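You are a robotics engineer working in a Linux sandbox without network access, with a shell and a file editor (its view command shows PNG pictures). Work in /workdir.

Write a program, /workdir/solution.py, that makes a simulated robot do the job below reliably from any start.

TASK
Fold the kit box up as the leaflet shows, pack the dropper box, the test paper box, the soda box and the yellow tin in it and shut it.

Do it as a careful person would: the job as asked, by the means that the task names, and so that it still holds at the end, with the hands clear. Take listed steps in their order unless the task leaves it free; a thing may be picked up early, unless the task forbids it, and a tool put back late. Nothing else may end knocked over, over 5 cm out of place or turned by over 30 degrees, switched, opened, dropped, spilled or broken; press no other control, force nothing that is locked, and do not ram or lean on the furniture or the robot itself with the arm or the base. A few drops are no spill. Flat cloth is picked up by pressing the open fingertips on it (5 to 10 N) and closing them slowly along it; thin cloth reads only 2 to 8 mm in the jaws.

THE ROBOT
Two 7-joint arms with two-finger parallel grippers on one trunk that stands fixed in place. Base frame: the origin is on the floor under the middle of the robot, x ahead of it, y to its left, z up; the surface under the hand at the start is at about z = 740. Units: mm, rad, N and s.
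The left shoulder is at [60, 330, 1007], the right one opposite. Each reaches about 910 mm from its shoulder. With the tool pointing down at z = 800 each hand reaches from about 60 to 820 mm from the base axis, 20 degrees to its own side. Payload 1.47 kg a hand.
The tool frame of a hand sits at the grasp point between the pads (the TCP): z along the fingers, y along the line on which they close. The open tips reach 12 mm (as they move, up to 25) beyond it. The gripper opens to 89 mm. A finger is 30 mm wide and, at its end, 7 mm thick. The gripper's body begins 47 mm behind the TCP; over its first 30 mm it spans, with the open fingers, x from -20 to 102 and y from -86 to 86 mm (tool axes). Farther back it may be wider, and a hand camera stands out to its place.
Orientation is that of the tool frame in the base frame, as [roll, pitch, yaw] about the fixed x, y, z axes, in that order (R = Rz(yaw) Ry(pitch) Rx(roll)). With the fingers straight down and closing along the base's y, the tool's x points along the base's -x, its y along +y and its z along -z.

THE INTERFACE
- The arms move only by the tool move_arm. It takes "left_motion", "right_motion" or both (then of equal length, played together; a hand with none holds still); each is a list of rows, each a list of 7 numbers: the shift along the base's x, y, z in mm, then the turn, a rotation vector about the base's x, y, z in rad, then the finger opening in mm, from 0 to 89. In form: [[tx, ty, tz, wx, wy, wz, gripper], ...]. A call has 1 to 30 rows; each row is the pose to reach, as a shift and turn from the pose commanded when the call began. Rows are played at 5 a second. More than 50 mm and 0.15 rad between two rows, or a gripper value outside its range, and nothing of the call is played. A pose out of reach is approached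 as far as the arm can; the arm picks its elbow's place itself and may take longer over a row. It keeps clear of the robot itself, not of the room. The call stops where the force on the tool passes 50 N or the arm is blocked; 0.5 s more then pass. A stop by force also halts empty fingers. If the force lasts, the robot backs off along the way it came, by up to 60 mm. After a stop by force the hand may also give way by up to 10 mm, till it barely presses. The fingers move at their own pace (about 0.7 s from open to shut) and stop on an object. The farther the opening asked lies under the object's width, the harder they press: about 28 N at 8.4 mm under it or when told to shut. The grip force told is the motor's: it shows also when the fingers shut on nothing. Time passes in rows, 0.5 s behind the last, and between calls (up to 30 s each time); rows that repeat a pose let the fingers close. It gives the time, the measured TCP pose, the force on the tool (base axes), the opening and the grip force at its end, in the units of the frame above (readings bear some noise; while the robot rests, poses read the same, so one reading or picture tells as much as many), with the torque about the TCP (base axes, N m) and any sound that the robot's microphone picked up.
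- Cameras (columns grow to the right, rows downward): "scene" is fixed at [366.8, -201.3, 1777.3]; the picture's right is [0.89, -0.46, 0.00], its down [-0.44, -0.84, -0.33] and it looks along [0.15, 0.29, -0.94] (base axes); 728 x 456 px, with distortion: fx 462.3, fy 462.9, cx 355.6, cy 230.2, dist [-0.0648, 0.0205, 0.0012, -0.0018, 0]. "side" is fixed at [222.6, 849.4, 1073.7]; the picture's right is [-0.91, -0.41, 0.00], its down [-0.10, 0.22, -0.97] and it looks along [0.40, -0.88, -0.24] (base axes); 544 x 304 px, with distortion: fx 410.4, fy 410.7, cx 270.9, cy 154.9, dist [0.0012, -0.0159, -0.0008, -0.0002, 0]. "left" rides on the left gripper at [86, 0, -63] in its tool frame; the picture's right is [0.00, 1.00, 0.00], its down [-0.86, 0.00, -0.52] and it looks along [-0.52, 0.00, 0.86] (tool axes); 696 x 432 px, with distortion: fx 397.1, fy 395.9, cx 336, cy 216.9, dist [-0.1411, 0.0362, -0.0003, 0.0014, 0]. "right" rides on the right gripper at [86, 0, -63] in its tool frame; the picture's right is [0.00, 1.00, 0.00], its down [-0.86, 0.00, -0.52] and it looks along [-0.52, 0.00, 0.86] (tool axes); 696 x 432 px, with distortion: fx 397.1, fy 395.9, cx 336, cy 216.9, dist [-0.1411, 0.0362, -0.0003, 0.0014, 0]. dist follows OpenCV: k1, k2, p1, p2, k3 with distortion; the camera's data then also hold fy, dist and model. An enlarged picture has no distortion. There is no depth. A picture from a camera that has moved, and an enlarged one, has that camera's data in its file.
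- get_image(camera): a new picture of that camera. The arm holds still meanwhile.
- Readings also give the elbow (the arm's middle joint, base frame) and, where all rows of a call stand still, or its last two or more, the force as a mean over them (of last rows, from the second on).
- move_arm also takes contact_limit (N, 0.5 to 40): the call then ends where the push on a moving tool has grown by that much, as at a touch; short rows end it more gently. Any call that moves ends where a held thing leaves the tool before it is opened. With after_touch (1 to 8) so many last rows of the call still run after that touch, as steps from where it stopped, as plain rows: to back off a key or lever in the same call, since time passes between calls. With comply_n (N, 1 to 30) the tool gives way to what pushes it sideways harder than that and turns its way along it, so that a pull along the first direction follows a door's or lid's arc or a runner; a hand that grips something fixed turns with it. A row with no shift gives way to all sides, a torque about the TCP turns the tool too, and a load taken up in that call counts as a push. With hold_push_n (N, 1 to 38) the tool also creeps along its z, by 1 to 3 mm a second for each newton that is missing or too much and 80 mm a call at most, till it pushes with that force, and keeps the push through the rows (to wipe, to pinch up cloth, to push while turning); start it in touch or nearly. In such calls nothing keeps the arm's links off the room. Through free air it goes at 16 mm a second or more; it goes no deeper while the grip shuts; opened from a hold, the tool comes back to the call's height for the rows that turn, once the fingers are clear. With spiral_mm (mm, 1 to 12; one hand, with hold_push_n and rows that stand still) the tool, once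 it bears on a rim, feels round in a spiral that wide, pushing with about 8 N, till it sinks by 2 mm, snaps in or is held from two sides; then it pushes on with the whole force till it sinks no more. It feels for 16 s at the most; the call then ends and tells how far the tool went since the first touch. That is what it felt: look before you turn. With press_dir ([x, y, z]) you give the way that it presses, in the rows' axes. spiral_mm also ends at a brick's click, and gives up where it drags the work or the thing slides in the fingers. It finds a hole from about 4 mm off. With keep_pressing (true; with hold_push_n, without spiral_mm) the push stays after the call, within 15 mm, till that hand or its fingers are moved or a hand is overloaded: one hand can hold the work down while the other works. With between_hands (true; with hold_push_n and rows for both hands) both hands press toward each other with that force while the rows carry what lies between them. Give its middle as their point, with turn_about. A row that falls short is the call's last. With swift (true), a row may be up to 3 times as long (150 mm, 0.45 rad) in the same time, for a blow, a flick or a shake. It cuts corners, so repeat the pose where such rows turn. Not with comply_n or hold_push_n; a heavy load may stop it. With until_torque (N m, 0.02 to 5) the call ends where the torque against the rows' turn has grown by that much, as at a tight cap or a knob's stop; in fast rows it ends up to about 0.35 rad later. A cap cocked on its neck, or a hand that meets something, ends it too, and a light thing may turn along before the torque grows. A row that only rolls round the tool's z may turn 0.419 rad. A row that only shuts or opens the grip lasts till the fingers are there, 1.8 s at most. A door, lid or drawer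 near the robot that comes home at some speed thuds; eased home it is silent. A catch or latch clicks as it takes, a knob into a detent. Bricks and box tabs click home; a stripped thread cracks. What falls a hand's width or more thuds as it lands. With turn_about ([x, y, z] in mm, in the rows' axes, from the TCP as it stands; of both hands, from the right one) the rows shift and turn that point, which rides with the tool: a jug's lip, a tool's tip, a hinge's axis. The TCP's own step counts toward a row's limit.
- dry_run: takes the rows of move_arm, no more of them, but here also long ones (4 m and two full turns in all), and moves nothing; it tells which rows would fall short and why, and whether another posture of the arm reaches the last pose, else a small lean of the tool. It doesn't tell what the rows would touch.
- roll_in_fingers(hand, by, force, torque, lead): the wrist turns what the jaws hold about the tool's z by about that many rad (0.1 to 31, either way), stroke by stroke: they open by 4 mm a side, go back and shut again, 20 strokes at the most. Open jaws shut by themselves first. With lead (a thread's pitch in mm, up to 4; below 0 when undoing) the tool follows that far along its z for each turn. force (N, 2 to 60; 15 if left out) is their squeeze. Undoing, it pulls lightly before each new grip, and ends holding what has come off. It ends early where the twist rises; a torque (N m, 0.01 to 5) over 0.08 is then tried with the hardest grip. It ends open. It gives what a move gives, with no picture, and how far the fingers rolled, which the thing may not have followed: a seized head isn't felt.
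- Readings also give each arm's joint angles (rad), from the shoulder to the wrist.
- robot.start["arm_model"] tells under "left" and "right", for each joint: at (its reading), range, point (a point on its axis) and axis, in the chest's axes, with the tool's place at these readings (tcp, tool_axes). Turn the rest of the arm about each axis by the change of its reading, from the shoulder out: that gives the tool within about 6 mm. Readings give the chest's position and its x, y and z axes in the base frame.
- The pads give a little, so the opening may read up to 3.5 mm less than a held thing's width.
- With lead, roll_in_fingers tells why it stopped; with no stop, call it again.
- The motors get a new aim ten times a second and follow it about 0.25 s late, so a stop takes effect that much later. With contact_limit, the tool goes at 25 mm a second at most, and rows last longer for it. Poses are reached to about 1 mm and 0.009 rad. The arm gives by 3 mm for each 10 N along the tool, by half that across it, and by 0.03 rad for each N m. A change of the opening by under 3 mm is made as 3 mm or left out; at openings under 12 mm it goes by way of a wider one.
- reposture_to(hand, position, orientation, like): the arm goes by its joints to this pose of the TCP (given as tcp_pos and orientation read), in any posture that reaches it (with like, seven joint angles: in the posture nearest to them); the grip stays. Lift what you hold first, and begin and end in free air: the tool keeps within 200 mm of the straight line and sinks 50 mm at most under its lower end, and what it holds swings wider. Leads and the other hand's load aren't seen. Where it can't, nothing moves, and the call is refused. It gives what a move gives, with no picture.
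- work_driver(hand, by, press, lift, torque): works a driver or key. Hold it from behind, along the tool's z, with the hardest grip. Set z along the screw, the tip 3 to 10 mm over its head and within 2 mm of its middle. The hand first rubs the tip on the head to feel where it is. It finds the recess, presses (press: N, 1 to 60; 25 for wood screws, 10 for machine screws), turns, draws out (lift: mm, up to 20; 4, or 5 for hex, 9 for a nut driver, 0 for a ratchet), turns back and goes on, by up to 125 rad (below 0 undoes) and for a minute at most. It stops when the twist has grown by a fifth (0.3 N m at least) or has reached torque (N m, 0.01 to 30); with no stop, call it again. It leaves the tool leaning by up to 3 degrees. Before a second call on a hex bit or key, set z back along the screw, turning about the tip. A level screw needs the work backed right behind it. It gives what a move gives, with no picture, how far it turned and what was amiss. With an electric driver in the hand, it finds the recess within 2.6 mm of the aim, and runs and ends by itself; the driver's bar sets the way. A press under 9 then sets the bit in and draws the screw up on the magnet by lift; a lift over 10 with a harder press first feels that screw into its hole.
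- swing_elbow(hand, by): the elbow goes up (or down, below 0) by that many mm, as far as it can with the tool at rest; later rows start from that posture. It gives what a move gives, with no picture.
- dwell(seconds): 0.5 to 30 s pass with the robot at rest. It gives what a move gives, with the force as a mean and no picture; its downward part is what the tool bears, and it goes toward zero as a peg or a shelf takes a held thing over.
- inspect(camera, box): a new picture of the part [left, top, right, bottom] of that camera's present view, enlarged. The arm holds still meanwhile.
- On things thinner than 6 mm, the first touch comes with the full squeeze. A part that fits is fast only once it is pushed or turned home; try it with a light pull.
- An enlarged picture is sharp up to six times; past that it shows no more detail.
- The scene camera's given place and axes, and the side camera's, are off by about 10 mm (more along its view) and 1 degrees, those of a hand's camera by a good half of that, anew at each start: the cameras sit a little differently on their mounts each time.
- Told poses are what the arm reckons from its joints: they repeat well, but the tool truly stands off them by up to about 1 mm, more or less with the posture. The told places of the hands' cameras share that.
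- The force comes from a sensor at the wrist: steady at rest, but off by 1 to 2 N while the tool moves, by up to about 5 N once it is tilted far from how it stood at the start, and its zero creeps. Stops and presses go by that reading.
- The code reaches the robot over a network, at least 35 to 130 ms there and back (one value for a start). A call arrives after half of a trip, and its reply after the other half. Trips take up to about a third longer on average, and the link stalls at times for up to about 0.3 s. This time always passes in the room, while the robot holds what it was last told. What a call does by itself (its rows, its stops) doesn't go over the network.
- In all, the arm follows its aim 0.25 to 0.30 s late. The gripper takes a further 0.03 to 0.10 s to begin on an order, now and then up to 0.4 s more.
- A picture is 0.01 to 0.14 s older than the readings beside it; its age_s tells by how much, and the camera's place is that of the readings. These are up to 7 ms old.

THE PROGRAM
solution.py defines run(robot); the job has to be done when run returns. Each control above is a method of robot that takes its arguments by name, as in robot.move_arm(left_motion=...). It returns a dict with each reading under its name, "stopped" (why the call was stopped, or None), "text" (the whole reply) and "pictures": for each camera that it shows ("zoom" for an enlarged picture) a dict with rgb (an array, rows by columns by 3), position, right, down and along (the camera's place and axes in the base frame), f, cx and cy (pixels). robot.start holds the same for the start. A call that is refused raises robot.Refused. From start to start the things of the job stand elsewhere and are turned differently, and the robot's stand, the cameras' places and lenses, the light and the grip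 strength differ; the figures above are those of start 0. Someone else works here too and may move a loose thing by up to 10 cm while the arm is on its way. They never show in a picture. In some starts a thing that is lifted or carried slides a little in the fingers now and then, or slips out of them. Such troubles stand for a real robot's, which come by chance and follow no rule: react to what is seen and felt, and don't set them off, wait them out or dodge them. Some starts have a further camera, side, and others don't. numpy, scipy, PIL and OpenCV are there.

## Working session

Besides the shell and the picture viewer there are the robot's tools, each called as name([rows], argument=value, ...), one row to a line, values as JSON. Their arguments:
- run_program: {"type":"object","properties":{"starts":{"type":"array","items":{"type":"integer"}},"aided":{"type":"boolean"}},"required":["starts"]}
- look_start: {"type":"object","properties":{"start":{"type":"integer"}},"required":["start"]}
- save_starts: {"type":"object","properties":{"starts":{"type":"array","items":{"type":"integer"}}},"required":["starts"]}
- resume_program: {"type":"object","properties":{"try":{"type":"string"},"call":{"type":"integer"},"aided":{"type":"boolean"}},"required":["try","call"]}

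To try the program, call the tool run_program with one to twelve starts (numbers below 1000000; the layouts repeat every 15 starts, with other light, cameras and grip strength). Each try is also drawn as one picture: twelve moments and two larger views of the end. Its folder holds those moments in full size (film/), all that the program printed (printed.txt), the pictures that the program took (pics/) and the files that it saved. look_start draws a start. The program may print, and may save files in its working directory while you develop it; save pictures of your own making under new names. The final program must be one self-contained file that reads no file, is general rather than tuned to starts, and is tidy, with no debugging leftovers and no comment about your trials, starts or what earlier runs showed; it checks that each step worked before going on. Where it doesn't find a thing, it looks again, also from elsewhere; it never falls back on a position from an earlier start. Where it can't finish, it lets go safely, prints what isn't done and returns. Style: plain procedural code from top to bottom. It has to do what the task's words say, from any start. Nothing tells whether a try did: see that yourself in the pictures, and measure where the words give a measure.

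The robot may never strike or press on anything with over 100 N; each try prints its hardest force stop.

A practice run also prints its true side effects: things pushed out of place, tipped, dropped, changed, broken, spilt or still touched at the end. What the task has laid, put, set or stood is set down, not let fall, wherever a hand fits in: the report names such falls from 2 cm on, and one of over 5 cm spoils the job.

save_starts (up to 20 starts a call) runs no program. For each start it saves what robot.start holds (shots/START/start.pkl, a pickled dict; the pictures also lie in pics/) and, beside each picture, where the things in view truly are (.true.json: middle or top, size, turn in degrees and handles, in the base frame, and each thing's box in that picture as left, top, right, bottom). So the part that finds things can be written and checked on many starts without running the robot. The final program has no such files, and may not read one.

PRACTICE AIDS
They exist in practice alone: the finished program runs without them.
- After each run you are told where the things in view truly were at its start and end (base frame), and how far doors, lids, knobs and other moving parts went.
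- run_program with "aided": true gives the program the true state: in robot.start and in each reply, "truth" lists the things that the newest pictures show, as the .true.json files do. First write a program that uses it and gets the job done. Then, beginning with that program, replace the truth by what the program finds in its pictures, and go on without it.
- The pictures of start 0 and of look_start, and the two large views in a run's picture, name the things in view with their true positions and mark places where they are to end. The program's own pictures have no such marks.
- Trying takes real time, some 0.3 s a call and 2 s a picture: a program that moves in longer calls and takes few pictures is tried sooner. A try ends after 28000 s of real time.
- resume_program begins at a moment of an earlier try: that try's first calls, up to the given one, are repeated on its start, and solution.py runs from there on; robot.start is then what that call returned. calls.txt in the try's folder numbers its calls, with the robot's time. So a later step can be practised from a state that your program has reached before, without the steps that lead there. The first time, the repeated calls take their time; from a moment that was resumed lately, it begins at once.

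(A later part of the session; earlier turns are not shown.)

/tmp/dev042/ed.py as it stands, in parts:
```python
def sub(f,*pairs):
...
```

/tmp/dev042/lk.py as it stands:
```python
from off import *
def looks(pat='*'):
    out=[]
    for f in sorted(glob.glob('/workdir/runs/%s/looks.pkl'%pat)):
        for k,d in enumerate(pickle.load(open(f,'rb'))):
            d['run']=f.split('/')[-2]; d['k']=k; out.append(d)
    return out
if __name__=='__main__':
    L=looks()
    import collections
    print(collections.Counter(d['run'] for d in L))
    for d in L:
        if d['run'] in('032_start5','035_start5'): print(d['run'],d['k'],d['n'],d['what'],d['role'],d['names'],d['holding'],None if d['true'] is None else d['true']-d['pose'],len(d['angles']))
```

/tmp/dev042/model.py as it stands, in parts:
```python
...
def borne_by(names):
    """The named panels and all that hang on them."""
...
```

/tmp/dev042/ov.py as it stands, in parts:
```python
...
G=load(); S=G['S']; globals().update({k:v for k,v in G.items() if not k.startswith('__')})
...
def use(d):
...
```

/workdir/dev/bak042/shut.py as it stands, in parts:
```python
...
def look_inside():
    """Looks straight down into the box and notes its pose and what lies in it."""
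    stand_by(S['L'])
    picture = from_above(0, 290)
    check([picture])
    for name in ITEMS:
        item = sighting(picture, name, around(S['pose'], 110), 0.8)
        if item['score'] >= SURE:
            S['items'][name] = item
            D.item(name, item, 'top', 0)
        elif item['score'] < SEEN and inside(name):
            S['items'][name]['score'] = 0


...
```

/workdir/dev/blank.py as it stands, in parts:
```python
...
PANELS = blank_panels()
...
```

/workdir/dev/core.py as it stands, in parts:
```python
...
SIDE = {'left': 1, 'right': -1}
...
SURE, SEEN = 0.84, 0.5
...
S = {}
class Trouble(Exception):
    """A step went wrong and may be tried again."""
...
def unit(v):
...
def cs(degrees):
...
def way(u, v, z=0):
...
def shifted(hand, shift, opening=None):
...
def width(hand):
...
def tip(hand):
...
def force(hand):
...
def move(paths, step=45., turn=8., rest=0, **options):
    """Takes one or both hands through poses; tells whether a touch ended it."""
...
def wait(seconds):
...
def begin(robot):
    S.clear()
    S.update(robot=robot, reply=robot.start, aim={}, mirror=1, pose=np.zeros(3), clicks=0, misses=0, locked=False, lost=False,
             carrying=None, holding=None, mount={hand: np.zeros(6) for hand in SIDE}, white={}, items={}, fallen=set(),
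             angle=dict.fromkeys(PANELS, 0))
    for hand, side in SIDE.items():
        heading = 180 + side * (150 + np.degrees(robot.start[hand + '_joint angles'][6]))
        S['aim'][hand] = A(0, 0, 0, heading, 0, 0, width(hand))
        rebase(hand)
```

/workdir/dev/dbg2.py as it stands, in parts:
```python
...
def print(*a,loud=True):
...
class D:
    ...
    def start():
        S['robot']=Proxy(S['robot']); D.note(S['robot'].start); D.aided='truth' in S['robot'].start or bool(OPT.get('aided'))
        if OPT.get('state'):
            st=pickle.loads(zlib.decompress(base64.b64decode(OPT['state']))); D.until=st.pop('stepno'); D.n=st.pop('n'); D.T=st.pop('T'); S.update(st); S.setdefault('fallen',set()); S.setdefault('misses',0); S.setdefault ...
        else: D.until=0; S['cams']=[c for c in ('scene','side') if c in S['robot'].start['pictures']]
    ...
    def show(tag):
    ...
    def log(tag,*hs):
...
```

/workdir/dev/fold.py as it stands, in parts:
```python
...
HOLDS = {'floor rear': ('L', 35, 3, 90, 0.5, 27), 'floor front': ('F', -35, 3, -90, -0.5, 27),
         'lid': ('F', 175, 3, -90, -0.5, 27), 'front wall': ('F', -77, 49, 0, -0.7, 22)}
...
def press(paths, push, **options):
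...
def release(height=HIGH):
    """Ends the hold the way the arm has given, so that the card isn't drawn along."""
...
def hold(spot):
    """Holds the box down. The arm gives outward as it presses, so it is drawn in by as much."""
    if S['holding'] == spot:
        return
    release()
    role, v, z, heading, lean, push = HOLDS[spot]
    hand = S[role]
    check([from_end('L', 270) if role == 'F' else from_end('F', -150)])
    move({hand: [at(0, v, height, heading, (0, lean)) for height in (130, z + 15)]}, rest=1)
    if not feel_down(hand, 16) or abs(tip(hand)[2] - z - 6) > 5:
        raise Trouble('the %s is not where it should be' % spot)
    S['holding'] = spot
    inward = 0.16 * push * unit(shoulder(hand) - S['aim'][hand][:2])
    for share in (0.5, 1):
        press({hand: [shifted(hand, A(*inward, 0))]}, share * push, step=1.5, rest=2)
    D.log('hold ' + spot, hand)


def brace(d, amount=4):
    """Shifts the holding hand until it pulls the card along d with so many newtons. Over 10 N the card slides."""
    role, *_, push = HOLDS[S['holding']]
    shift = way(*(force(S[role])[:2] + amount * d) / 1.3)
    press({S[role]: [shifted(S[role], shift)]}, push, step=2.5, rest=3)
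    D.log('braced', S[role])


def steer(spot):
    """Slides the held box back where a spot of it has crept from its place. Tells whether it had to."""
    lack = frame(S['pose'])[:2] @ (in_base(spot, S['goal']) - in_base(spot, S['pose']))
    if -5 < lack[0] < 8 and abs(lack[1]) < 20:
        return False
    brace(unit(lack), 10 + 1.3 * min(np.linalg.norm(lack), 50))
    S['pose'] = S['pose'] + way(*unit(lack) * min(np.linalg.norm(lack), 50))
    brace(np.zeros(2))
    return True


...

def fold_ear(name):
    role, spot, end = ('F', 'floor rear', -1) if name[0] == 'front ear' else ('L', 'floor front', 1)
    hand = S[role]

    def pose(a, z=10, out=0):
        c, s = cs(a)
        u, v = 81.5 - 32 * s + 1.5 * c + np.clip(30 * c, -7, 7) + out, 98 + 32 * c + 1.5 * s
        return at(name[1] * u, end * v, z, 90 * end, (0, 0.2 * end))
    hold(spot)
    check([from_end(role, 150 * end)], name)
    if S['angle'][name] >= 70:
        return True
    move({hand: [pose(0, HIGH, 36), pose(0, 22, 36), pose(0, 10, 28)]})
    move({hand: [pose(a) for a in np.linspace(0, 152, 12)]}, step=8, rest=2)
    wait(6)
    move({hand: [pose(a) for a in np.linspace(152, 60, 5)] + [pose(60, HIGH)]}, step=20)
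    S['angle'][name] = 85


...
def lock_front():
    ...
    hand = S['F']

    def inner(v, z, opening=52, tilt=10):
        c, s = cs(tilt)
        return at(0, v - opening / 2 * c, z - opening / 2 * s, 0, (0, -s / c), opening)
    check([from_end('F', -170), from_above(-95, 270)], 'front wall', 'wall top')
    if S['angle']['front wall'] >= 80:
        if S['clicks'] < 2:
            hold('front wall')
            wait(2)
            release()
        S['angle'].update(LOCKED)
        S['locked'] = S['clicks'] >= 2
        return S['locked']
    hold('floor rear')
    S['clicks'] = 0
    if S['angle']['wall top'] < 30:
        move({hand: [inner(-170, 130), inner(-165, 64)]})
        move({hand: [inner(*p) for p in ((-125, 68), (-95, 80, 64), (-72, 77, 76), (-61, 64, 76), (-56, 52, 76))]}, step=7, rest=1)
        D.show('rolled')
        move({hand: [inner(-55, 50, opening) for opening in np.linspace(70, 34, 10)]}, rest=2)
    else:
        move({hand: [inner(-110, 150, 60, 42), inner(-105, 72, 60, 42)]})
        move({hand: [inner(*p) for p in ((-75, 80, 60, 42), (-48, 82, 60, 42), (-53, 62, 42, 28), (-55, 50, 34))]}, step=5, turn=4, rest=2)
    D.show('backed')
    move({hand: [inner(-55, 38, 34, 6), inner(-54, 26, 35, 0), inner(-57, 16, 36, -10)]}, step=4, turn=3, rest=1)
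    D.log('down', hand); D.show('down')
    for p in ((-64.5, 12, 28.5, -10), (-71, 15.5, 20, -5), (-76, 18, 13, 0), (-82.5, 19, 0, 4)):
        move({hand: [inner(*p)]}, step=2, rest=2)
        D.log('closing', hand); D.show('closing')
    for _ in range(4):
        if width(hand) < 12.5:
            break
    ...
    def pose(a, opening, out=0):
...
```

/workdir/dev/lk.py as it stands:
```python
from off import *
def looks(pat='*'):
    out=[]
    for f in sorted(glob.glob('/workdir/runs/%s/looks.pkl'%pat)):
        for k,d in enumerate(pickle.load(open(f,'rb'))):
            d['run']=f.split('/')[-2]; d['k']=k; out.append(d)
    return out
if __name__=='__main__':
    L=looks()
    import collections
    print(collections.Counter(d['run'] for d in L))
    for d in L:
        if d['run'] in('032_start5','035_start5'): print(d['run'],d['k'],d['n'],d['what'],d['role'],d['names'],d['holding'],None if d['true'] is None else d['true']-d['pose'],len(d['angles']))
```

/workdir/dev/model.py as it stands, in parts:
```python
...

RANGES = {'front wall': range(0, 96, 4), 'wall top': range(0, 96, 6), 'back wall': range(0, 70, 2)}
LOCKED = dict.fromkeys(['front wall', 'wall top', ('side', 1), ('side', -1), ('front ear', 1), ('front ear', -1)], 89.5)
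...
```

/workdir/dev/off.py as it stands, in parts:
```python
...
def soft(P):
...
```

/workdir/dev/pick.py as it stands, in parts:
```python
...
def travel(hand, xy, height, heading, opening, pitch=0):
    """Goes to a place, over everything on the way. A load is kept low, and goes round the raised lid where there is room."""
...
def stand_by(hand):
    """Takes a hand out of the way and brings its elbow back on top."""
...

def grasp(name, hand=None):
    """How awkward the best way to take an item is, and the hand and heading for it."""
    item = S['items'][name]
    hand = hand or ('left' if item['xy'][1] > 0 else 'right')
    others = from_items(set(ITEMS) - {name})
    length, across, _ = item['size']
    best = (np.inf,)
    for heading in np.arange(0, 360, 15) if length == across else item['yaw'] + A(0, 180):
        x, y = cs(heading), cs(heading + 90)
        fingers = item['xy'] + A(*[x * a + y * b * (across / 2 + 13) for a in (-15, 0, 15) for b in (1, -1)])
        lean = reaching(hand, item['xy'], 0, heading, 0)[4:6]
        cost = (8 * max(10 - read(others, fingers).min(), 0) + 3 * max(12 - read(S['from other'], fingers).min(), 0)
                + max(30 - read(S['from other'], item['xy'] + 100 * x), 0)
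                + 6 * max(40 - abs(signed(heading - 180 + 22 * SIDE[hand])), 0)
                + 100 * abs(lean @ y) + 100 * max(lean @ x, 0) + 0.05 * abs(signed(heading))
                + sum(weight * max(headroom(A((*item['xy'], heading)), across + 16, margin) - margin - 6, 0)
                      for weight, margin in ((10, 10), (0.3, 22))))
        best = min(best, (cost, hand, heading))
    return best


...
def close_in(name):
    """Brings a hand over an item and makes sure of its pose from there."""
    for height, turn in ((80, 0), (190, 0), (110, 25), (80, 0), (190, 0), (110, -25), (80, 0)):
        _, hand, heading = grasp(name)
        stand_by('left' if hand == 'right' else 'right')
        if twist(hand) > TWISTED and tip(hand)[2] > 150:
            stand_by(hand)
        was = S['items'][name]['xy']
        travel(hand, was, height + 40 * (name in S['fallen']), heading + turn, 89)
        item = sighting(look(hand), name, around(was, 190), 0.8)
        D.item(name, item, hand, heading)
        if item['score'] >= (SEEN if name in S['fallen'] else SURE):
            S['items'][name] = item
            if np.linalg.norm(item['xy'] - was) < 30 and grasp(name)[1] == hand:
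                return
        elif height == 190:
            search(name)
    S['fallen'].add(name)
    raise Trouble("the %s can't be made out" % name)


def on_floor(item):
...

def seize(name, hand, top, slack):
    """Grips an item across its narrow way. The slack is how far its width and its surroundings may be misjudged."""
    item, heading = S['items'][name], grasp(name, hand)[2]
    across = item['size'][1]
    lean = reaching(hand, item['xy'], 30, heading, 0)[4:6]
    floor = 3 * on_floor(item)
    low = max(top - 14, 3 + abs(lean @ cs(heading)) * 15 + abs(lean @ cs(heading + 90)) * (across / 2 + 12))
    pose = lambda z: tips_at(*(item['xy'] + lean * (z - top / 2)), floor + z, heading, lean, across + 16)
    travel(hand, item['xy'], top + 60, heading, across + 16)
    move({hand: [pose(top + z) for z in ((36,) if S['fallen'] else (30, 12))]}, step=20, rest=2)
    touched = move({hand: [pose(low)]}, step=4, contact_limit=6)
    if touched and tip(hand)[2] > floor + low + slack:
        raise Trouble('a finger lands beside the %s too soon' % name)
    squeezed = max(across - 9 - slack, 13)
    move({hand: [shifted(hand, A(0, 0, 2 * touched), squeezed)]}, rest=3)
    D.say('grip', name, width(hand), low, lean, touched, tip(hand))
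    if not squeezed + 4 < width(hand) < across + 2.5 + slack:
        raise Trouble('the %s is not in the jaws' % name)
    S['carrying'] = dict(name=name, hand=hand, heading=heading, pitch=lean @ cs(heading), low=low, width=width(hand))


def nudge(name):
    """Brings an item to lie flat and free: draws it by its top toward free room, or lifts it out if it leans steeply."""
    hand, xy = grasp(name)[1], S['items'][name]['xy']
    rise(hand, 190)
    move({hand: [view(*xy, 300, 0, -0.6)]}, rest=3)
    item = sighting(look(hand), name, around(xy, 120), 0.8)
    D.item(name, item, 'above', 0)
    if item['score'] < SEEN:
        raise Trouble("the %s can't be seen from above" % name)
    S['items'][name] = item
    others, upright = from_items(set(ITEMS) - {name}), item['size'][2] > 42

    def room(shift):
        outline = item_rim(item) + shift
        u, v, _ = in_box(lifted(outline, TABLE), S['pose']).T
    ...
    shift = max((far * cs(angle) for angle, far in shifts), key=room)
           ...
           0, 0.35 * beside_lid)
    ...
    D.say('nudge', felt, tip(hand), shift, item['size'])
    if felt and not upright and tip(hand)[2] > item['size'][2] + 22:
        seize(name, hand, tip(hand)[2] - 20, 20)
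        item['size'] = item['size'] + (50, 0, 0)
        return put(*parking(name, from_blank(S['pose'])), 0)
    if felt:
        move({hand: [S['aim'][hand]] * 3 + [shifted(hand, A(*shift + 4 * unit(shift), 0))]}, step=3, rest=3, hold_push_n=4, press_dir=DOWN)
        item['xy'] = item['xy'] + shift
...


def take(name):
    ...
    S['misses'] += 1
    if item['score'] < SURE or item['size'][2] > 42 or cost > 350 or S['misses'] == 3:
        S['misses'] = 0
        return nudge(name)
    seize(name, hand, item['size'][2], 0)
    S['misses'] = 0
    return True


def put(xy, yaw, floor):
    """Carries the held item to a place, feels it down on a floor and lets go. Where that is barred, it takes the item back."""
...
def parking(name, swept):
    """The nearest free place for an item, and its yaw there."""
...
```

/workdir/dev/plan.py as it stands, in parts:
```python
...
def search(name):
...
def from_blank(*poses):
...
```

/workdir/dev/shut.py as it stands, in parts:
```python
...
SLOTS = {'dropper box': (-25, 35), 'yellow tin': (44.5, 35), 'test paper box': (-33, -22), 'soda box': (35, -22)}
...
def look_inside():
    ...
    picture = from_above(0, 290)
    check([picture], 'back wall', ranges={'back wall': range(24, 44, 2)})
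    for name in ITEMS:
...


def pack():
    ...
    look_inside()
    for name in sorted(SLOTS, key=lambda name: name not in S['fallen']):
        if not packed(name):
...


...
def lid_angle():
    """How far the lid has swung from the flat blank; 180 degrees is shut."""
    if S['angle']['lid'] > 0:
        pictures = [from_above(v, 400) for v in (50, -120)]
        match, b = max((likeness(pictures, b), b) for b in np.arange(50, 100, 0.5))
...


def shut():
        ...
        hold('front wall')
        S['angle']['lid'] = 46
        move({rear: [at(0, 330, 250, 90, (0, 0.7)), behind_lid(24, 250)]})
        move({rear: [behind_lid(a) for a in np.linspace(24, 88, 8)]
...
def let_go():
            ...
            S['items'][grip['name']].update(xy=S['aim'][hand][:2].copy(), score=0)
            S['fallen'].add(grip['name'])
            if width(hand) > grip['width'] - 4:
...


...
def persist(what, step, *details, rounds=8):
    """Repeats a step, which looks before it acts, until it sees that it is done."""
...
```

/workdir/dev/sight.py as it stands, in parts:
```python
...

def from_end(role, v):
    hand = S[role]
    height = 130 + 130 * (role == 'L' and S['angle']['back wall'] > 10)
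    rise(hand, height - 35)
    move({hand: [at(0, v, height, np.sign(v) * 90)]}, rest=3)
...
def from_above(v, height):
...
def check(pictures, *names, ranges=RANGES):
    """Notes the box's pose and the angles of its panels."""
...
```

```bash
cd /workdir/runs; for d in 040_start12 040_start4 036_start3; do echo "== $d"; grep -B4 "stopped:.*50 N" $d/log.txt | cut -c1-210; done; grep -h "holder" 04[0-4]*/log.txt | head; grep -hE "^ *13[4-7] " 044_start45/calls.txt;  grep -hE "^ *33[0-3] " 044_start57/calls.txt; grep -h "braced" 04[34]*/log.txt | python3 -c "
import sys,re,numpy as np
F=np.array([[float(x) for x in re.search(r'F\[(.*?)\]',l).group(1).split()] for l in sys.stdin])
print(len(F), F[:,2].min(), F[:,2].max(), np.abs(F[:,0]).max(), (np.abs(F[:,0])>8).sum())"
```

```text
== 040_start12
   further r[  -0.4 -128.5   50.8] F[-4.2 -7.   9.3] w53.6
   #233 lifted [566.2 -75.2  -1.3] wall to=22
   over r[   0.2 -112.7   43. ] F[-1.8 -2.1  1.1] w52.4
   pinch r[   0.2 -134.3   19.6] F[-1.2  2.7  1.4] w2.7
   #239 stopped: stopped in row 1 (left hand): the force on the tool passed its limit at 50 N (the readings l[ 2.2 37.1  9.4] F[-0.7 -0.   2.3] r[   1.6 -113.5   64. ] F[-0.3  0.1  0.6]
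== 040_start4
   #106 [564.2  90.4 180.2] sc492 3s side-=81 | err [1.  0.2 0.1] side-=80
== 5 #106 t=215 folding a back ear ('back ear', -1)
   #107 SHORT right 24.0 [ 0.5  0.2 -0.3]
   #112 [562.1  89.2 180.1] sc778 3s | err [ 0.2 -0.2  0. ] 
   #115 stopped: stopped in row 4 (left hand): the force on the tool passed its limit at 50 N (the readings l[  2.8 -35.4   9.2] F[ 0.2 -0.7  0.6] r[  2.3 268.8 129.7] F[ 0.3 -0.2  0.3]
== 036_start3
   #199 F [566.  -66.6   3.9] 
   lift 0.6 [48.3  0.3] [47.  13.3] [43.2 24.9] [34.7 38. ] [-1.1 -8.3  3.5]
   over r[   0.3 -114.5   42.9] F[ 1.1 -2.9  1.7] w52.1
   pinch r[  -0.7 -136.    19.3] F[1.3 2.6 1. ] w2.8
   #214 stopped: stopped in row 1 (left hand): the force on the tool passed its limit at 50 N (the readings r[  0.6 -88.3  74.9] F[ 0.8 -0.5 -0.1]
134 288.5 s get_image
135 288.7 s get_image
136 290.7 s move_arm
137 290.8 s get_image
330 670.6 s get_image
331 670.8 s get_image
332 672.9 s move_arm
333 673.0 s get_image
193 25.6 28.5 10.8 14
```

```bash
cd /workdir/runs; for s in 41 55; do grep -B7 -A6 "falls short" 044_start$s/log.txt | cut -c1-170; echo; done; sed -n 1,98p ../dev/see.py | grep -n "def " ; cat ../dev/tf.py
```

```text
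   see dropper box above 0 0.69 [652.2  81.6] err [-5.8  2.6] 15
   nudge True [ 93.5 -16.9  85.1] [  5.6 -39.6] [30. 20. 85.]
   #453 [558.3  66.  179.1] sc660 1s back wa=42 | err [-0.1 -2.4  0.1] 
   see dropper box left 8 0.72 [667.8  17.9] err [-2.2  0.9] -1
   see dropper box above 0 0.92 [670.3  16.5] err [ 0.3 -0.5] 1
   nudge True [113.1  47.3  29.6] [39.6 -5.6] [85. 20. 30.]
   #462 SHORT left 77.22 [0.3 0.1 0.2] [ 0.5  1.3 -0.1  0.4  0.1  1.4  1.9]
packing: the arm falls short of its aim
   #464 SHORT left 56.21 [0.3 0.1 0.1] [ 0.5  1.3 -0.1  0.3  0.1  1.5  1.9]
   #466 SHORT left 69.74 [0.1 0.4 0.2] [ 0.5  1.3 -0.1  0.4  0.1  1.5  1.9]
   #470 [558.3  66.2 179.1] sc646 2s back wa=42 | err [-0.1 -2.2  0.1] 
   see dropper box left 262 0.89 [700.4  12. ] err [ 0.4 -1. ] 1
   grip dropper box 19.6 16.0 [-0.  0.] False [142.6  52.5  15.5]
   route 82 [-25.  35.]

   #492 [599.2  70.4 178.1] sc713 1s back wa=41 | err [-0.4 -0.2 -0.2] 
   see dropper box top 0 0.98 [573.9  36.5] err [-1.1  0.5] 0
   see yellow tin left 0 0.93 [705.2 102.2] err [0.2 0.2] -1
   see yellow tin above 0 0.86 [703.9 102.9] err [-1.1  0.9] 1
   nudge True [104.1 -35.3  45.2] [39.8 -4.2] [46. 19. 46.]
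   #501 SHORT left 74.11 [ 0.7 -0.1 -0.4] [ 0.3  1.3 -0.   0.4  0.   1.4  1.8]
   #502 SHORT left 82.46 [ 0.8  0.1 -0.2] [ 0.3  1.2 -0.   0.5  0.   1.4  1.8]
packing: the arm falls short of its aim
   #504 SHORT left 40.9 [ 0.6 -0.1 -0.1] [ 0.3  1.2 -0.   0.5  0.   1.4  1.8]
   #506 SHORT left 55.91 [ 0.4 -0.4 -0.8] [ 0.3  1.2 -0.   0.5  0.   1.5  1.8]
   #510 [598.8  70.4 178.2] sc719 1s back wa=40 | err [-0.8 -0.2 -0. ] 
   see dropper box top 0 0.98 [573.6  36.5] err [-1.4  0.5] 0
   see yellow tin left 264 0.93 [727.1  99.1] err [0.1 0.1] 86
   grip yellow tin 45.5 5.0 [0. 0.] False [127.6 -32.4   4.1]

5:def prepare(picture, hand):
11:def look(hand, part=None):
19:def camera(picture, sway=0):
26:def project(picture, points, sway=0):
37:def sample(picture, pixels):
43:def grid(area, cell, height):
48:def tint(rgb):
54:def learn_white(picture):
60:def wood_map(pictures):
71:def find_edges(picture, points, normals, tangents, reach):
90:def settle(misses, x, prior, spread, scale):
import os
os.environ['OMP_NUM_THREADS']=os.environ['OPENBLAS_NUM_THREADS']='1'
from ov import *
from multiprocessing import Pool
cv2.setNumThreads(1)
def brief(n): return n[:7] if isinstance(n,str) else n[0][:7]+'-+'[n[1]>0]
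def merge(a):
    a=dict(a)
    if 'wall top' in a and 'inner wall' in a: a['wall top']=(a['wall top']+a['inner wall'])/2
    else: a.pop('wall top',0)
    a.pop('inner wall',0); return a
def one(d):
    if d['true'] is None: return
    P=use(d); S['angle'].update(merge(S['angle'])); S['angle']['inner wall']=0
    names=d['names']; T=merge(d['angles'])
    if 'more' in d:
        for n in S['angle']:
            if n not in names and n in d['lastT']: S['angle'][n]=d['lastT'][n]
        if S['locked']: S['angle'].update(LOCKED)
    if 'lid' in names: return
    if names==('front wall',): names=('front wall','wall top')
    t=time.time(); sc,pose,ang=G['fit_box']([P]+[soft(p) for p in d.get('more',[])],names,RANGES); t=time.time()-t
    e=pose-d['true']; bad=abs(e[:2]).max()>2.5 or abs(e[2])>1
    T=merge(d['angles']); ea={n:ang[n]-a for n,a in T.items()}
    s=' '.join('%s=%d%+d'%(brief(n),T[n],v) for n,v in ea.items() if abs(v)>5 and n in names)
    kind=('top' if 'pack' in d['what'] else 'two' if d.get('more') else 'F' if (P['hand']=='right')==(S['mirror']>0) else 'L')+' '+d['what'].split()[-1]+(' up' if T.get('back wall',0)>10 else '')
    return np.r_[frame(pose)[:2,:2]@e[:2],e[2]],sc,t,(bad or s),'%s %2d %-3s %-16s %s sc%4d %s'%(d['run'],d['k'],d['role'],' '.join(map(brief,names)),e,sc,s),kind
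if __name__=='__main__':
    L=looks(sys.argv[1]); last={}
    for d in L:
        if d['k']==0: last={}
        last.update(merge(d['angles'])); d['lastT']=dict(last)
    if os.environ.get('SEL'): L=[d for d in L if eval(os.environ['SEL'])]
    R=[r for r in Pool(2).map(one,L,1) if r]
    for r in R:
        if r[3] or len(sys.argv)>2: print(r[4])
    for k in sorted({r[5] for r in R}):
        E=np.array([r[0] for r in R if r[5]==k]); print('%-14s'%k,len(E),'mean',E.mean(0),'sd',E.std(0),'min score',int(min(r[1] for r in R if r[5]==k)))
    E=np.array([r[0] for r in R]); print(len(R),'median',np.median(abs(E),0).round(2).tolist(),'90%',np.percentile(abs(E),90,0).round(2).tolist(),'score',np.percentile([r[1] for r in R],[0,5,50,100]),'t',np.mean([r[2] for r in R]),max(r[2] for r in R))
```

```bash
cd /workdir/dev; cat > tb.py <<'EOF'
import os
os.environ['OMP_NUM_THREADS']=os.environ['OPENBLAS_NUM_THREADS']='1'
from ov import *
from multiprocessing import Pool
cv2.setNumThreads(1)
def one(d):
    P=use(d); S['angle']['inner wall']=0
    R={'back wall':range(0,60,2),'lid':range(0,60,12)}
    t=time.time(); sc,pose,ang=G['fit_box']([P],('back wall','lid'),R); t=time.time()-t
    T=d['angles']
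    return '%s #%d guess %d: sc%d BW %.0f/%s lid %.0f/%s err %s %.1fs'%(d['run'],d['n'],d['guess']['back wall'],sc,ang['back wall'],d['lastT'].get('back wall'),ang['lid'],d['lastT'].get('lid'),pose-d['true'] if d['true'] is not None else '',t)
if __name__=='__main__':
    L=looks(sys.argv[1]); last={}
    for d in L:
        if d['k']==0: last={}
        last.update({k:round(v) for k,v in d['angles'].items()}); d['lastT']=dict(last)
    L=[d for d in L if d['what']=='raising the back wall' and d['names']==('back wall',)]
    for r in Pool(2).map(one,L,1): print(r)
EOF
head -30 ov.py | cut -c1-200; timeout 550 python3 -u tb.py '04[34]*'
```

```text
from lk import *
G=load(); S=G['S']; globals().update({k:v for k,v in G.items() if not k.startswith('__')})
def placed0(name,angles):
    parent,hinge,d,_=PANELS[name]
    if parent is None: return np.eye(3),np.zeros(3)
    R,t=placed0(parent,angles)
    turn=Rotation.from_rotvec(np.cross(d,(0,0,1))*np.radians(angles[name])).as_matrix()
    return R@turn,R@(hinge-turn@hinge)+t
def use(d):
    S.update(mount=d['mount'],white=d['white'],mirror=d['mirror'],pose=d['pose'].copy(),angle=dict(d['guess']),holding=d['holding'],locked=d.get('locked',d['guess']['front wall']>85 and 'front' not in
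    return soft(d['picture'])
def overlay(P,pose,ang,k=2,gain=1):
    im=cv2.resize(np.clip(np.asarray(P['rgb'],float)*gain,0,255).astype(np.uint8),None,fx=k,fy=k,interpolation=cv2.INTER_CUBIC)
    for n in PANELS:
        R,t=placed0(n,ang)
        pts,_=rim(PANELS[n][3],5)
        for z,c in((0,(255,0,0)),(3,(0,255,0))):
            px=project(P,in_base(lifted(pts,z)@R.T+t,pose))
            for x,y in (px+0.5)*k-0.5:
                if 0<=x<im.shape[1] and 0<=y<im.shape[0]: cv2.circle(im,(int(round(x)),int(round(y))),1,c,-1) if k>1.5 else im.__setitem__((min(int(round(y)),im.shape[0]-1),min(int(round(x)),im.shape[
    return im
if __name__=='__main__':
    L=looks(sys.argv[1]); ims=[]
    for k in sys.argv[3:]:
        d=L[int(k)]; P=use(d); ang={**d['guess'],**d['angles']}
        print(k,d['what'],d['role'],{n:round(a) for n,a in d['angles'].items()})
        ims.append(overlay(P,d['true'],ang,k=float(sys.argv[2])))
    if len(ims)%2: ims.append(ims[-1]*0)
    save('out',[ims[i:i+2] for i in range(0,len(ims),2)])
043_start30 #379 guess 0: sc663 BW 0/0 lid 0/0 err [0.1 0.7 0.1] 2.2s
043_start30 #391 guess 40: sc490 BW 40/38 lid 0/2 err [ 0.8  1.1 -0. ] 2.7s
043_start31 #363 guess 0: sc542 BW 0/0 lid 0/0 err [-0.8  1.1 -0.1] 2.0s
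043_start31 #375 guess 40: sc290 BW 30/39 lid 14/0 err [-0.3  5.1 -0.3] 3.4s
043_start32 #351 guess 0: sc651 BW 0/0 lid 0/0 err [ 1.8 -1.1 -0.1] 2.2s
043_start32 #363 guess 40: sc462 BW 40/38 lid 0/2 err [ 1.8 -0.6 -0.1] 2.4s
043_start34 #373 guess 0: sc722 BW 0/0 lid 0/0 err [ 0.4 -1.6 -0.2] 2.0s
043_start34 #385 guess 40: sc516 BW 38/38 lid 0/0 err [ 0.3 -0.7 -0.3] 3.8s
043_start35 #358 guess 0: sc725 BW 0/0 lid 0/0 err [ 0.7 -0.1 -0.4] 3.2s
043_start35 #370 guess 40: sc491 BW 30/39 lid 12/0 err [ 0.6 -1.1 -0.2] 2.4s
043_start36 #387 guess 0: sc653 BW 0/0 lid 0/0 err [-1.2 -0.9  0.2] 2.8s
043_start36 #399 guess 40: sc493 BW 40/39 lid 0/0 err [-0.2 -1.5 -0.1] 3.7s
043_start37 #470 guess 0: sc638 BW 0/0 lid 0/0 err [ 0.9  0.4 -0.1] 3.2s
043_start37 #482 guess 40: sc420 BW 30/39 lid 12/0 err [ 0.6 -2.1  0. ] 2.5s
043_start39 #386 guess 0: sc575 BW 0/0 lid -0/0 err [ 0.4 -0.1  0. ] 3.1s
043_start39 #398 guess 40: sc287 BW 27/39 lid 16/0 err [ 0.2  1.5 -0.3] 3.7s
043_start40 #370 guess 0: sc677 BW 0/0 lid 0/0 err [ 1.9  0.3 -0.2] 3.3s
043_start40 #382 guess 40: sc423 BW 30/40 lid 12/0 err [ 1.5  2.2 -0.1] 3.1s
043_start41 #408 guess 0: sc679 BW 0/0 lid 0/0 err [ 0.1 -1.6 -0.1] 3.0s
043_start41 #420 guess 40: sc520 BW 40/39 lid 0/0 err [ 0.5 -1.8  0. ] 3.6s
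043_start43 #362 guess 0: sc723 BW 0/0 lid 0/0 err [-0.3 -0.8  0. ] 2.7s
043_start43 #374 guess 40: sc526 BW 40/39 lid 0/0 err [-0.3 -1.1 -0.1] 2.8s
043_start44 #414 guess 0: sc680 BW 0/0 lid 0/0 err [ 0.1 -0.6 -0.2] 2.6s
043_start44 #426 guess 40: sc390 BW 30/39 lid 12/0 err [ 0.8 -2.1 -0.1] 1.8s
044_start35 #342 guess 0: sc699 BW 0/0 lid 0/0 err [ 0.1  0.3 -0. ] 3.3s
044_start35 #354 guess 40: sc568 BW 40/40 lid 0/0 err [ 0.2  1.1 -0.1] 2.3s
044_start37 #469 guess 0: sc709 BW 0/0 lid 0/0 err [ 0.5 -0.  -0. ] 2.4s
044_start37 #481 guess 40: sc419 BW 30/39 lid 12/0 err [0.6 0.2 0. ] 2.1s
044_start41 #375 guess 0: sc674 BW 0/0 lid 0/0 err [0.5 0.2 0.1] 3.4s
044_start41 #387 guess 40: sc491 BW 40/40 lid 0/0 err [ 0.9  0.2 -0.2] 3.7s
044_start45 #451 guess 0: sc608 BW 4/0 lid 0/-1 err [ 0.8 -2.  -0. ] 4.8s
044_start45 #463 guess 40: sc391 BW 34/0 lid 12/-1 err [ 1.6  0.5 -0.4] 4.9s
044_start46 #360 guess 0: sc556 BW 0/0 lid 0/0 err [ 0.8  0.4 -0. ] 2.6s
044_start46 #372 guess 40: sc249 BW 30/37 lid 12/3 err [ 0.9  0.8 -0.1] 2.1s
044_start47 #369 guess 0: sc686 BW 0/0 lid 0/0 err [ 2.1 -0.2 -0.3] 3.1s
044_start47 #381 guess 40: sc428 BW 30/39 lid 12/0 err [ 1.8 -0.2 -0. ] 3.2s
044_start48 #358 guess 0: sc564 BW 0/0 lid 0/0 err [ 0.2 -0.4 -0. ] 3.0s
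044_start48 #370 guess 40: sc263 BW 30/38 lid 13/2 err [ 0.3  1.1 -0. ] 3.7s
044_start49 #361 guess 0: sc697 BW 0/0 lid -0/0 err [ 0.6 -0.1 -0.1] 3.2s
044_start49 #373 guess 40: sc448 BW 40/40 lid 0/0 err [ 0.8 -0.7 -0. ] 2.3s
044_start53 #414 guess 0: sc708 BW 0/0 lid -0/0 err [ 0.8  0.5 -0. ] 5.1s
044_start53 #426 guess 40: sc428 BW 30/40 lid 12/0 err [1.3 0.4 0.1] 5.0s
044_start54 #377 guess 0: sc561 BW 0/0 lid 0/-1 err [ 1.7 -2.  -0. ] 3.8s
044_start54 #389 guess 40: sc163 BW 22/5 lid 36/41 err [ 2.1 -4.5 -0.2] 6.0s
044_start54 #412 guess 40: sc235 BW 32/5 lid 12/38 err [0.1 0.5 0.5] 4.4s
044_start55 #389 guess 0: sc719 BW 0/0 lid 0/0 err [-0.4  0.7  0.2] 3.1s
044_start55 #401 guess 40: sc402 BW 40/40 lid 0/0 err [ 0.   3.2 -0. ] 3.1s
044_start57 #441 guess 0: sc528 BW 0/0 lid 0/0 err [-0.1  0.6  0. ] 2.7s
044_start57 #453 guess 40: sc234 BW 30/40 lid 12/0 err [-0.3 -1.1 -0.2] 1.4s
```

```bash
cd /workdir/dev; cat > tb.py <<'EOF'
import os
os.environ['OMP_NUM_THREADS']=os.environ['OPENBLAS_NUM_THREADS']='1'
from ov import *
from multiprocessing import Pool
cv2.setNumThreads(1)
def one(d):
    P=use(d); S['angle']['inner wall']=0; S['angle'].update({'back wall':38,'lid':0})
    R={'back wall':range(0,50,4),'lid':range(0,50,6)}
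    Ps=[P]+[soft(p) for p in d.get('more',[])]
    t=time.time(); sc,pose,ang=G['fit_box'](Ps,('back wall','lid'),R); t=time.time()-t
    alt=[max(G['agreement'](Ps,1,[pose],{**ang,'back wall':b,'lid':l},borne_by(['back wall']))[0] for b in bs for l in ls) for bs,ls in ((range(30,46),(0,3)),((2,6),range(28,48,2)))]
    return '%s #%d n%d: sc%d BW %.0f/%s lid %.0f/%s err %s %.1fs good %d bad %d'%(d['run'],d['n'],len(Ps),sc,ang['back wall'],d['lastT'].get('back wall'),ang['lid'],d['lastT'].get('lid'),pose-d['true'] if d['true'] is not None else '',t,*alt)
if __name__=='__main__':
    L=looks(sys.argv[1]); last={}
    for d in L:
        if d['k']==0: last={}
        last.update({k:round(v) for k,v in d['angles'].items()}); d['lastT']=dict(last)
    seen=set(); M=[]
    for d in L:
        if d['what']=='packing' and d['run'] not in seen or d['what']=='raising the back wall' and d.get('more'): M.append(d)
        if d['what']=='packing': seen.add(d['run'])
    for r in Pool(2).map(one,M,1): print(r)
EOF
timeout 550 python3 -u tb.py '04[34]*'
```

```text
043_start30 #399 n1: sc734 BW 38/38 lid -0/2 err [-0.2  0.5 -0.1] 4.8s good 177 bad 32
043_start31 #383 n1: sc730 BW 39/38 lid 2/0 err [0.1 0.5 0. ] 7.3s good 193 bad 54
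043_start32 #371 n1: sc731 BW 38/38 lid 0/2 err [-0.2 -0.6 -0.2] 4.2s good 214 bad 27
043_start34 #393 n1: sc774 BW 39/38 lid 0/0 err [ 0.3 -0.7 -0.1] 2.4s good 201 bad 28
043_start35 #378 n1: sc434 BW 39/39 lid -1/0 err [ 2.2 -1.5 -0.7] 2.3s good 167 bad 59
043_start36 #407 n1: sc696 BW 40/38 lid 0/0 err [-0.2 -1.1 -0. ] 2.3s good 186 bad 27
043_start37 #490 n1: sc709 BW 39/39 lid 0/0 err [-1.2 -1.5 -0.2] 3.0s good 212 bad 56
043_start39 #406 n1: sc704 BW 40/39 lid -0/0 err [-0.6  0.1  0. ] 2.2s good 190 bad 57
043_start40 #390 n1: sc760 BW 39/40 lid -0/0 err [-0.5  0.2 -0.3] 3.0s good 205 bad 45
043_start41 #428 n1: sc691 BW 38/39 lid 0/0 err [-0.1 -1.4  0.4] 1.7s good 171 bad 29
043_start43 #382 n1: sc675 BW 38/39 lid 1/0 err [-0.9 -0.5 -0.4] 1.7s good 167 bad 11
043_start44 #434 n1: sc727 BW 39/38 lid -1/0 err [ 0.  -1.3  0.3] 2.9s good 203 bad 55
044_start35 #362 n1: sc683 BW 39/40 lid 0/0 err [-1.  -0.1  0.6] 1.7s good 198 bad 38
044_start37 #489 n1: sc720 BW 39/39 lid 0/0 err [-1.  -1.2 -0.1] 2.1s good 226 bad 49
044_start41 #395 n1: sc620 BW 40/40 lid 0/0 err [ 0.1 -1.8  0.5] 1.7s good 159 bad 10
044_start45 #471 n1: sc685 BW 18/2 lid 20/-1 err [ 0.7 -0.5 -0.1] 3.3s good 82 bad 170
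044_start46 #380 n1: sc673 BW 40/37 lid -0/3 err [ 0.7  0.2 -0.1] 1.8s good 139 bad 40
044_start47 #389 n1: sc756 BW 38/39 lid 0/0 err [0.4 0.6 0.3] 2.8s good 165 bad 13
044_start48 #378 n1: sc664 BW 40/38 lid -0/2 err [ 0.3  0.1 -0. ] 1.7s good 174 bad 44
044_start49 #381 n1: sc786 BW 40/39 lid 0/0 err [-0.   0.5 -0.1] 1.7s good 220 bad 43
044_start53 #434 n1: sc761 BW 39/39 lid -1/0 err [-0.5  0.2 -0.2] 1.8s good 229 bad 70
044_start54 #400 n2: sc867 BW 28/5 lid 12/38 err [1.5 0.8 0.3] 4.4s good 486 bad 399
044_start54 #420 n1: sc762 BW 4/5 lid 42/38 err [0.3 0.7 0. ] 1.6s good 97 bad 176
044_start55 #409 n1: sc701 BW 40/40 lid -0/0 err [-0.8  0.2  0.2] 3.1s good 159 bad 17
044_start57 #461 n1: sc762 BW 36/40 lid 6/0 err [-0.1  0.5 -0.2] 1.4s good 154 bad 17
```

```bash
cd /workdir/dev; mkdir -p bak044 && cp core.py see.py blank.py model.py items.py plan.py pick.py sight.py fold.py shut.py dbg2.py build.py bak044/; cat > /tmp/e.py <<'EOF'
from ed import sub
sub('fold.py',
'''def fold_ear(name):
    role, spot, end = ('F', 'floor rear', -1) if name[0] == 'front ear' else ('L', 'floor front', 1)
''','''def fold_ear(name):
    """Folds an ear in. A back ear goes further: if it overhung the back wall's crease, it could wedge that wall."""
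    role, spot, end, far = ('F', 'floor rear', -1, 152) if name[0] == 'front ear' else ('L', 'floor front', 1, 160)
''',
"np.linspace(0, 152, 12)","np.linspace(0, far, 12)",
"np.linspace(152, 60, 5)","np.linspace(far, 60, 5)",
'''def brace(d, amount=4):
    """Shifts the holding hand until it pulls the card along d with so many newtons. Over 10 N the card slides."""
    role, *_, push = HOLDS[S['holding']]
    shift = way(*(force(S[role])[:2] + amount * d) / 1.3)
    press({S[role]: [shifted(S[role], shift)]}, push, step=2.5, rest=3)
''','''def brace(d, amount=4, share=1):
    """Shifts the holding hand until it pulls the card along d with so many newtons. Over a third of its push, the card slides."""
    role, *_, push = HOLDS[S['holding']]
    shift = way(*(force(S[role])[:2] + amount * d) / 1.3)
    press({S[role]: [shifted(S[role], shift)]}, share * push, step=2.5, rest=3)
''',
"brace(unit(lack), 10 + 1.3 * min(np.linalg.norm(lack), 50))","brace(unit(lack), 6 + 1.3 * min(np.linalg.norm(lack), 50), 0.6)",
'''    hold('front wall')
    check([from_end('L', 290)], 'back wall')
    start = S['angle']['back wall']
    if start >= 26:
        return True
    move({hand: [pose(start, 60, 70), pose(start, 60), pose(start, 0)]}, step=25, rest=3)
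    D.log('flap', hand)
    if 1.5 < width(hand) < 6:
        move({hand: [pose(a, 0) for a in np.linspace(start, 100, 16)]}, step=20, rest=5)
        D.log('up', hand)
        D.show('up')
        wait(6)
        move({hand: [pose(a, 0) for a in np.linspace(100, 40, 10)]}, step=20, rest=1)
        start = 40
        S['angle'].update({'back wall': 40, 'flap': 50})
    move({hand: [pose(start, 80), pose(start, 80), pose(start, 80, 70)]}, step=15, rest=1)
''','''    if slant() > 10:
        release()
        stand_by(hand)
        check([from_above(0, 290)], 'back wall', 'lid')
        if S['angle']['back wall'] >= 26:
            return True
    hold('front wall')
    start = slant()
    move({hand: [pose(start, 60, 70), pose(start, 60), pose(start, 0)]}, step=25, rest=3)
    D.log('flap', hand)
    if 1.5 < width(hand) < 6:
        S['angle'].update({'back wall': 40, 'flap': 50})
        move({hand: [pose(a, 0) for a in np.linspace(start, 100, 16)]}, step=20, rest=5)
        D.log('up', hand, S['F'])
        D.show('up')
        wait(6)
        start = slant()
        move({hand: [pose(a, 0) for a in np.linspace(100, start, 10)]}, step=20, rest=1)
    move({hand: [pose(start, 80), pose(start, 80), pose(start, 80, 70)]}, step=15, rest=1)
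''')
sub('model.py',"'back wall': range(0, 70, 2)}","'back wall': range(0, 50, 4), 'lid': range(0, 50, 6)}")
sub('sight.py','''def from_end(role, v):
    hand = S[role]
    height = 130 + 130 * (role == 'L' and S['angle']['back wall'] > 10)
''','''def slant():
    """How far the lid's front edge has risen about the foot of the back wall, in degrees."""
    return S['angle']['back wall'] + 0.77 * S['angle']['lid']


def from_end(role, v):
    hand = S[role]
    height = 130 + 130 * (role == 'L' and slant() > 10)
''')
sub('shut.py',"check([picture], 'back wall', ranges={'back wall': range(24, 44, 2)})","check([picture])",
"sorted(SLOTS, key=lambda name: name not in S['fallen'])","sorted(SLOTS, key=lambda name: -S['fallen'].get(name, 0))",
"    if S['angle']['lid'] > 0:\n","    if S['swung']:\n",
"        S['angle']['lid'] = 46\n","        S['swung'] = True\n",
"S['fallen'].add(grip['name'])","S['fallen'][grip['name']] = S['reply']['time']",
"        release()\n        persist('packing', pack, rounds=16)","        persist('packing', pack, rounds=24)")
sub('core.py',"locked=False, lost=False,\n             carrying=None, holding=None, mount={hand: np.zeros(6) for hand in SIDE}, white={}, items={}, fallen=set(),\n             angle=dict.fromkeys(PANELS, 0))",
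"locked=False, swung=False,\n             lost=False, carrying=None, holding=None, mount={hand: np.zeros(6) for hand in SIDE}, white={}, items={}, fallen={},\n             angle=dict.fromkeys(PANELS, 0))")
sub('dbg2.py',"S.setdefault('fallen',set());","S['fallen']=dict.fromkeys(S.get('fallen',()),1); S.setdefault('swung',False);")
sub('pick.py',
'''def grasp(name, hand=None):
    """How awkward the best way to take an item is, and the hand and heading for it."""
    item = S['items'][name]
''','''def grasp(name, hand=None, item=None):
    """How awkward the best way to take an item is, and the hand and heading for it."""
    item = item or S['items'][name]
''',
"    S['fallen'].add(name)\n","    S['fallen'].setdefault(name, 1)\n",
'''def seize(name, hand, top, slack):
    """Grips an item across its narrow way. The slack is how far its width and its surroundings may be misjudged."""
''','''def handles(item):
    """The ways in which the jaws can span an item: across or along it, at its middle or toward an end."""
    ways = (item['yaw'], item['size']), (item['yaw'] + 90, item['size'][[1, 0, 2]])
    return [dict(item, xy=item['xy'] + share * size[0] * cs(yaw), yaw=yaw, size=size)
            for share in (0, 0.3, -0.3) for yaw, size in ways if share == 0 or size[0] != size[1]]


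def seize(name, hand, top, slack=0, play=16):
    """Grips an item across. The slack is how far its width and its surroundings may be misjudged."""
''',
'''floor + z, heading, lean, across + 16)
    travel(hand, item['xy'], top + 60, heading, across + 16)
''','''floor + z, heading, lean, across + play)
    travel(hand, item['xy'], top + 60, heading, across + play)
''',
'''    """Brings an item to lie flat and free: draws it by its top toward free room, or lifts it out if it leans steeply."""
''','''    """Brings an item to lie flat and free. By turns it lifts it out onto the table and draws it by its top toward free room."""
''',
'''    if item['score'] < SEEN:
        raise Trouble("the %s can't be seen from above" % name)
    S['items'][name] = item
''','''    item = S['items'][name] = item if item['score'] >= SEEN else S['items'][name]
''',
'''    if felt and not upright and tip(hand)[2] > item['size'][2] + 22:
        seize(name, hand, tip(hand)[2] - 20, 20)
        item['size'] = item['size'] + (50, 0, 0)
        return put(*parking(name, from_blank(S['pose'])), 0)
    if felt:
''','''    top = tip(hand)[2]
    raised = top > item['size'][2] + 12
    if felt and not upright and (raised or on_floor(item)) and S['misses'] % 2:
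        if not raised:
            item = S['items'][name] = min(handles(item), key=lambda handle: grasp(name, hand, handle)[0] // 60)
        seize(name, hand, max(top - 20, min(top - 3, 36)), 20, 16 if raised else 10)
        item['size'] = item['size'] + (50, 0, 0)
        put(*parking(name, from_blank(S['pose'])), 0)
    elif felt:
''',
'''    if item['score'] < SURE or item['size'][2] > 42 or cost > 350 or S['misses'] == 3:
        S['misses'] = 0
        return nudge(name)
    seize(name, hand, item['size'][2], 0)
    S['misses'] = 0
    return True
''','''    if item['score'] < SURE or item['size'][2] > 42 or cost > 350 or S['misses'] > 2:
        nudge(name)
    else:
        seize(name, hand, item['size'][2])
    S['misses'] = 0
    return bool(S['carrying'])
''')
EOF
cp /tmp/e.py e5.py; python3 e5.py; cat ed.py; cat build.py; sed -n 1,200p km2.py | cut -c1-220
```

```text
def sub(f,*pairs):
    f='/workdir/dev/'+f; s=open(f).read()
    for a,b in zip(pairs[::2],pairs[1::2]):
        assert s.count(a)==1,(f,a,s.count(a)); s=s.replace(a,b)
    open(f,'w').write(s)
"""build.py [final] [cheat] [v=N] [stop=N] [resume=RUN:STEP]"""
import sys,re,glob,pickle,zlib,base64
parts='core see blank model items plan pick sight fold shut'.split()
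src=''.join(open('/workdir/dev/%s.py'%n).read() for n in parts)
opt={}
for a in sys.argv[1:]:
    k,_,v=a.partition('='); opt[k]=int(v) if v.lstrip('-').isdigit() else v or True
if opt.get('final'):
    src=''.join(l for l in src.splitlines(True) if not re.match(r'\s*(if )?D\.',l))
    assert not re.search(r'\bD\.',src)
else:
    if 'resume' in opt:
        run,step=opt['resume'].split(':'); f=glob.glob('/workdir/runs/%s*/state_%s.pkl'%(run,step))[0]; raw=open(f,'rb').read()
        src=src.replace('    begin(robot)\n','    S.update(robot=robot)\n')
        print(f,'call',pickle.loads(raw)['n']); opt['state']=base64.b64encode(zlib.compress(raw)).decode()
    src+=open('/workdir/dev/dbg2.py').read()+'OPT=%r\n'%opt
compile(src,'solution.py','exec'); open('/workdir/solution.py','w').write(src); print(len(src.splitlines()),'lines')
"""kinematic mock of the whole job: km2.py [STAND x] [WOUND] runs..."""
from km import *
import km
class DD(Quiet):
    n=0
    def skip(s,what,details): S['what']=what; return what=='survey'
G['D']=DD()
def whole(run,quiet=False):
    setup(run,2); S.update(locked=False); rb=S['robot']; S['hold_w']=0
    def check(pictures,*names,**k):
        for n in names:
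            if S['angle'][n]>=80 and n not in('back wall','lid'): S['angle'][n]=90
        if 'wall top' in names and S['angle']['front wall']>85: S['clicks']=2
    G['check']=check; G['take_stock']=lambda:G['overview'](*VIEWS[0]); G['survey']=lambda:None; G['begin']=lambda r:None
    def feel(hand,depth,limit=2.5): G['move']({hand:[shifted(hand,A(0,0,-0.6*depth))]},step=3); return True
    G['feel_down']=feel
    if 'drag0' not in G: G['drag0']=G['drag']; G['width0']=G['width']; G['lid0']=G['lid_angle']
    def drag(goal): G['drag0'](goal); S['pose']=goal+(3,0,0)
    G['drag']=drag
    G['width']=lambda h: max(G['width0'](h),3) if not S['carrying'] else S['carrying']['width']
    G['likeness']=lambda p,b: 0.9*(b==92)
    if 'put0' not in G: G['put0']=G['put']
    def put(*a): G['put0'](*a); S['hold_w']=0
    G['put']=put
    out=[]; G['print']=lambda *a: out.append(a)
    G['run'](rb)
    print(run,'goal',S['goal'].round(),'top',{h:round(float(v),1) for h,v in rb.top.items()},'margins',rb.low.round(1),'stalls',rb.stalls,'resets',rb.resets,'turn %.3f'%rb.turn,out[:3] if len(out)>1 or 'Not' in out[0][0]
if __name__=='__main__':
    G['TWISTED']=float(sys.argv[2])
    for run in sys.argv[3:]: whole(run)
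```

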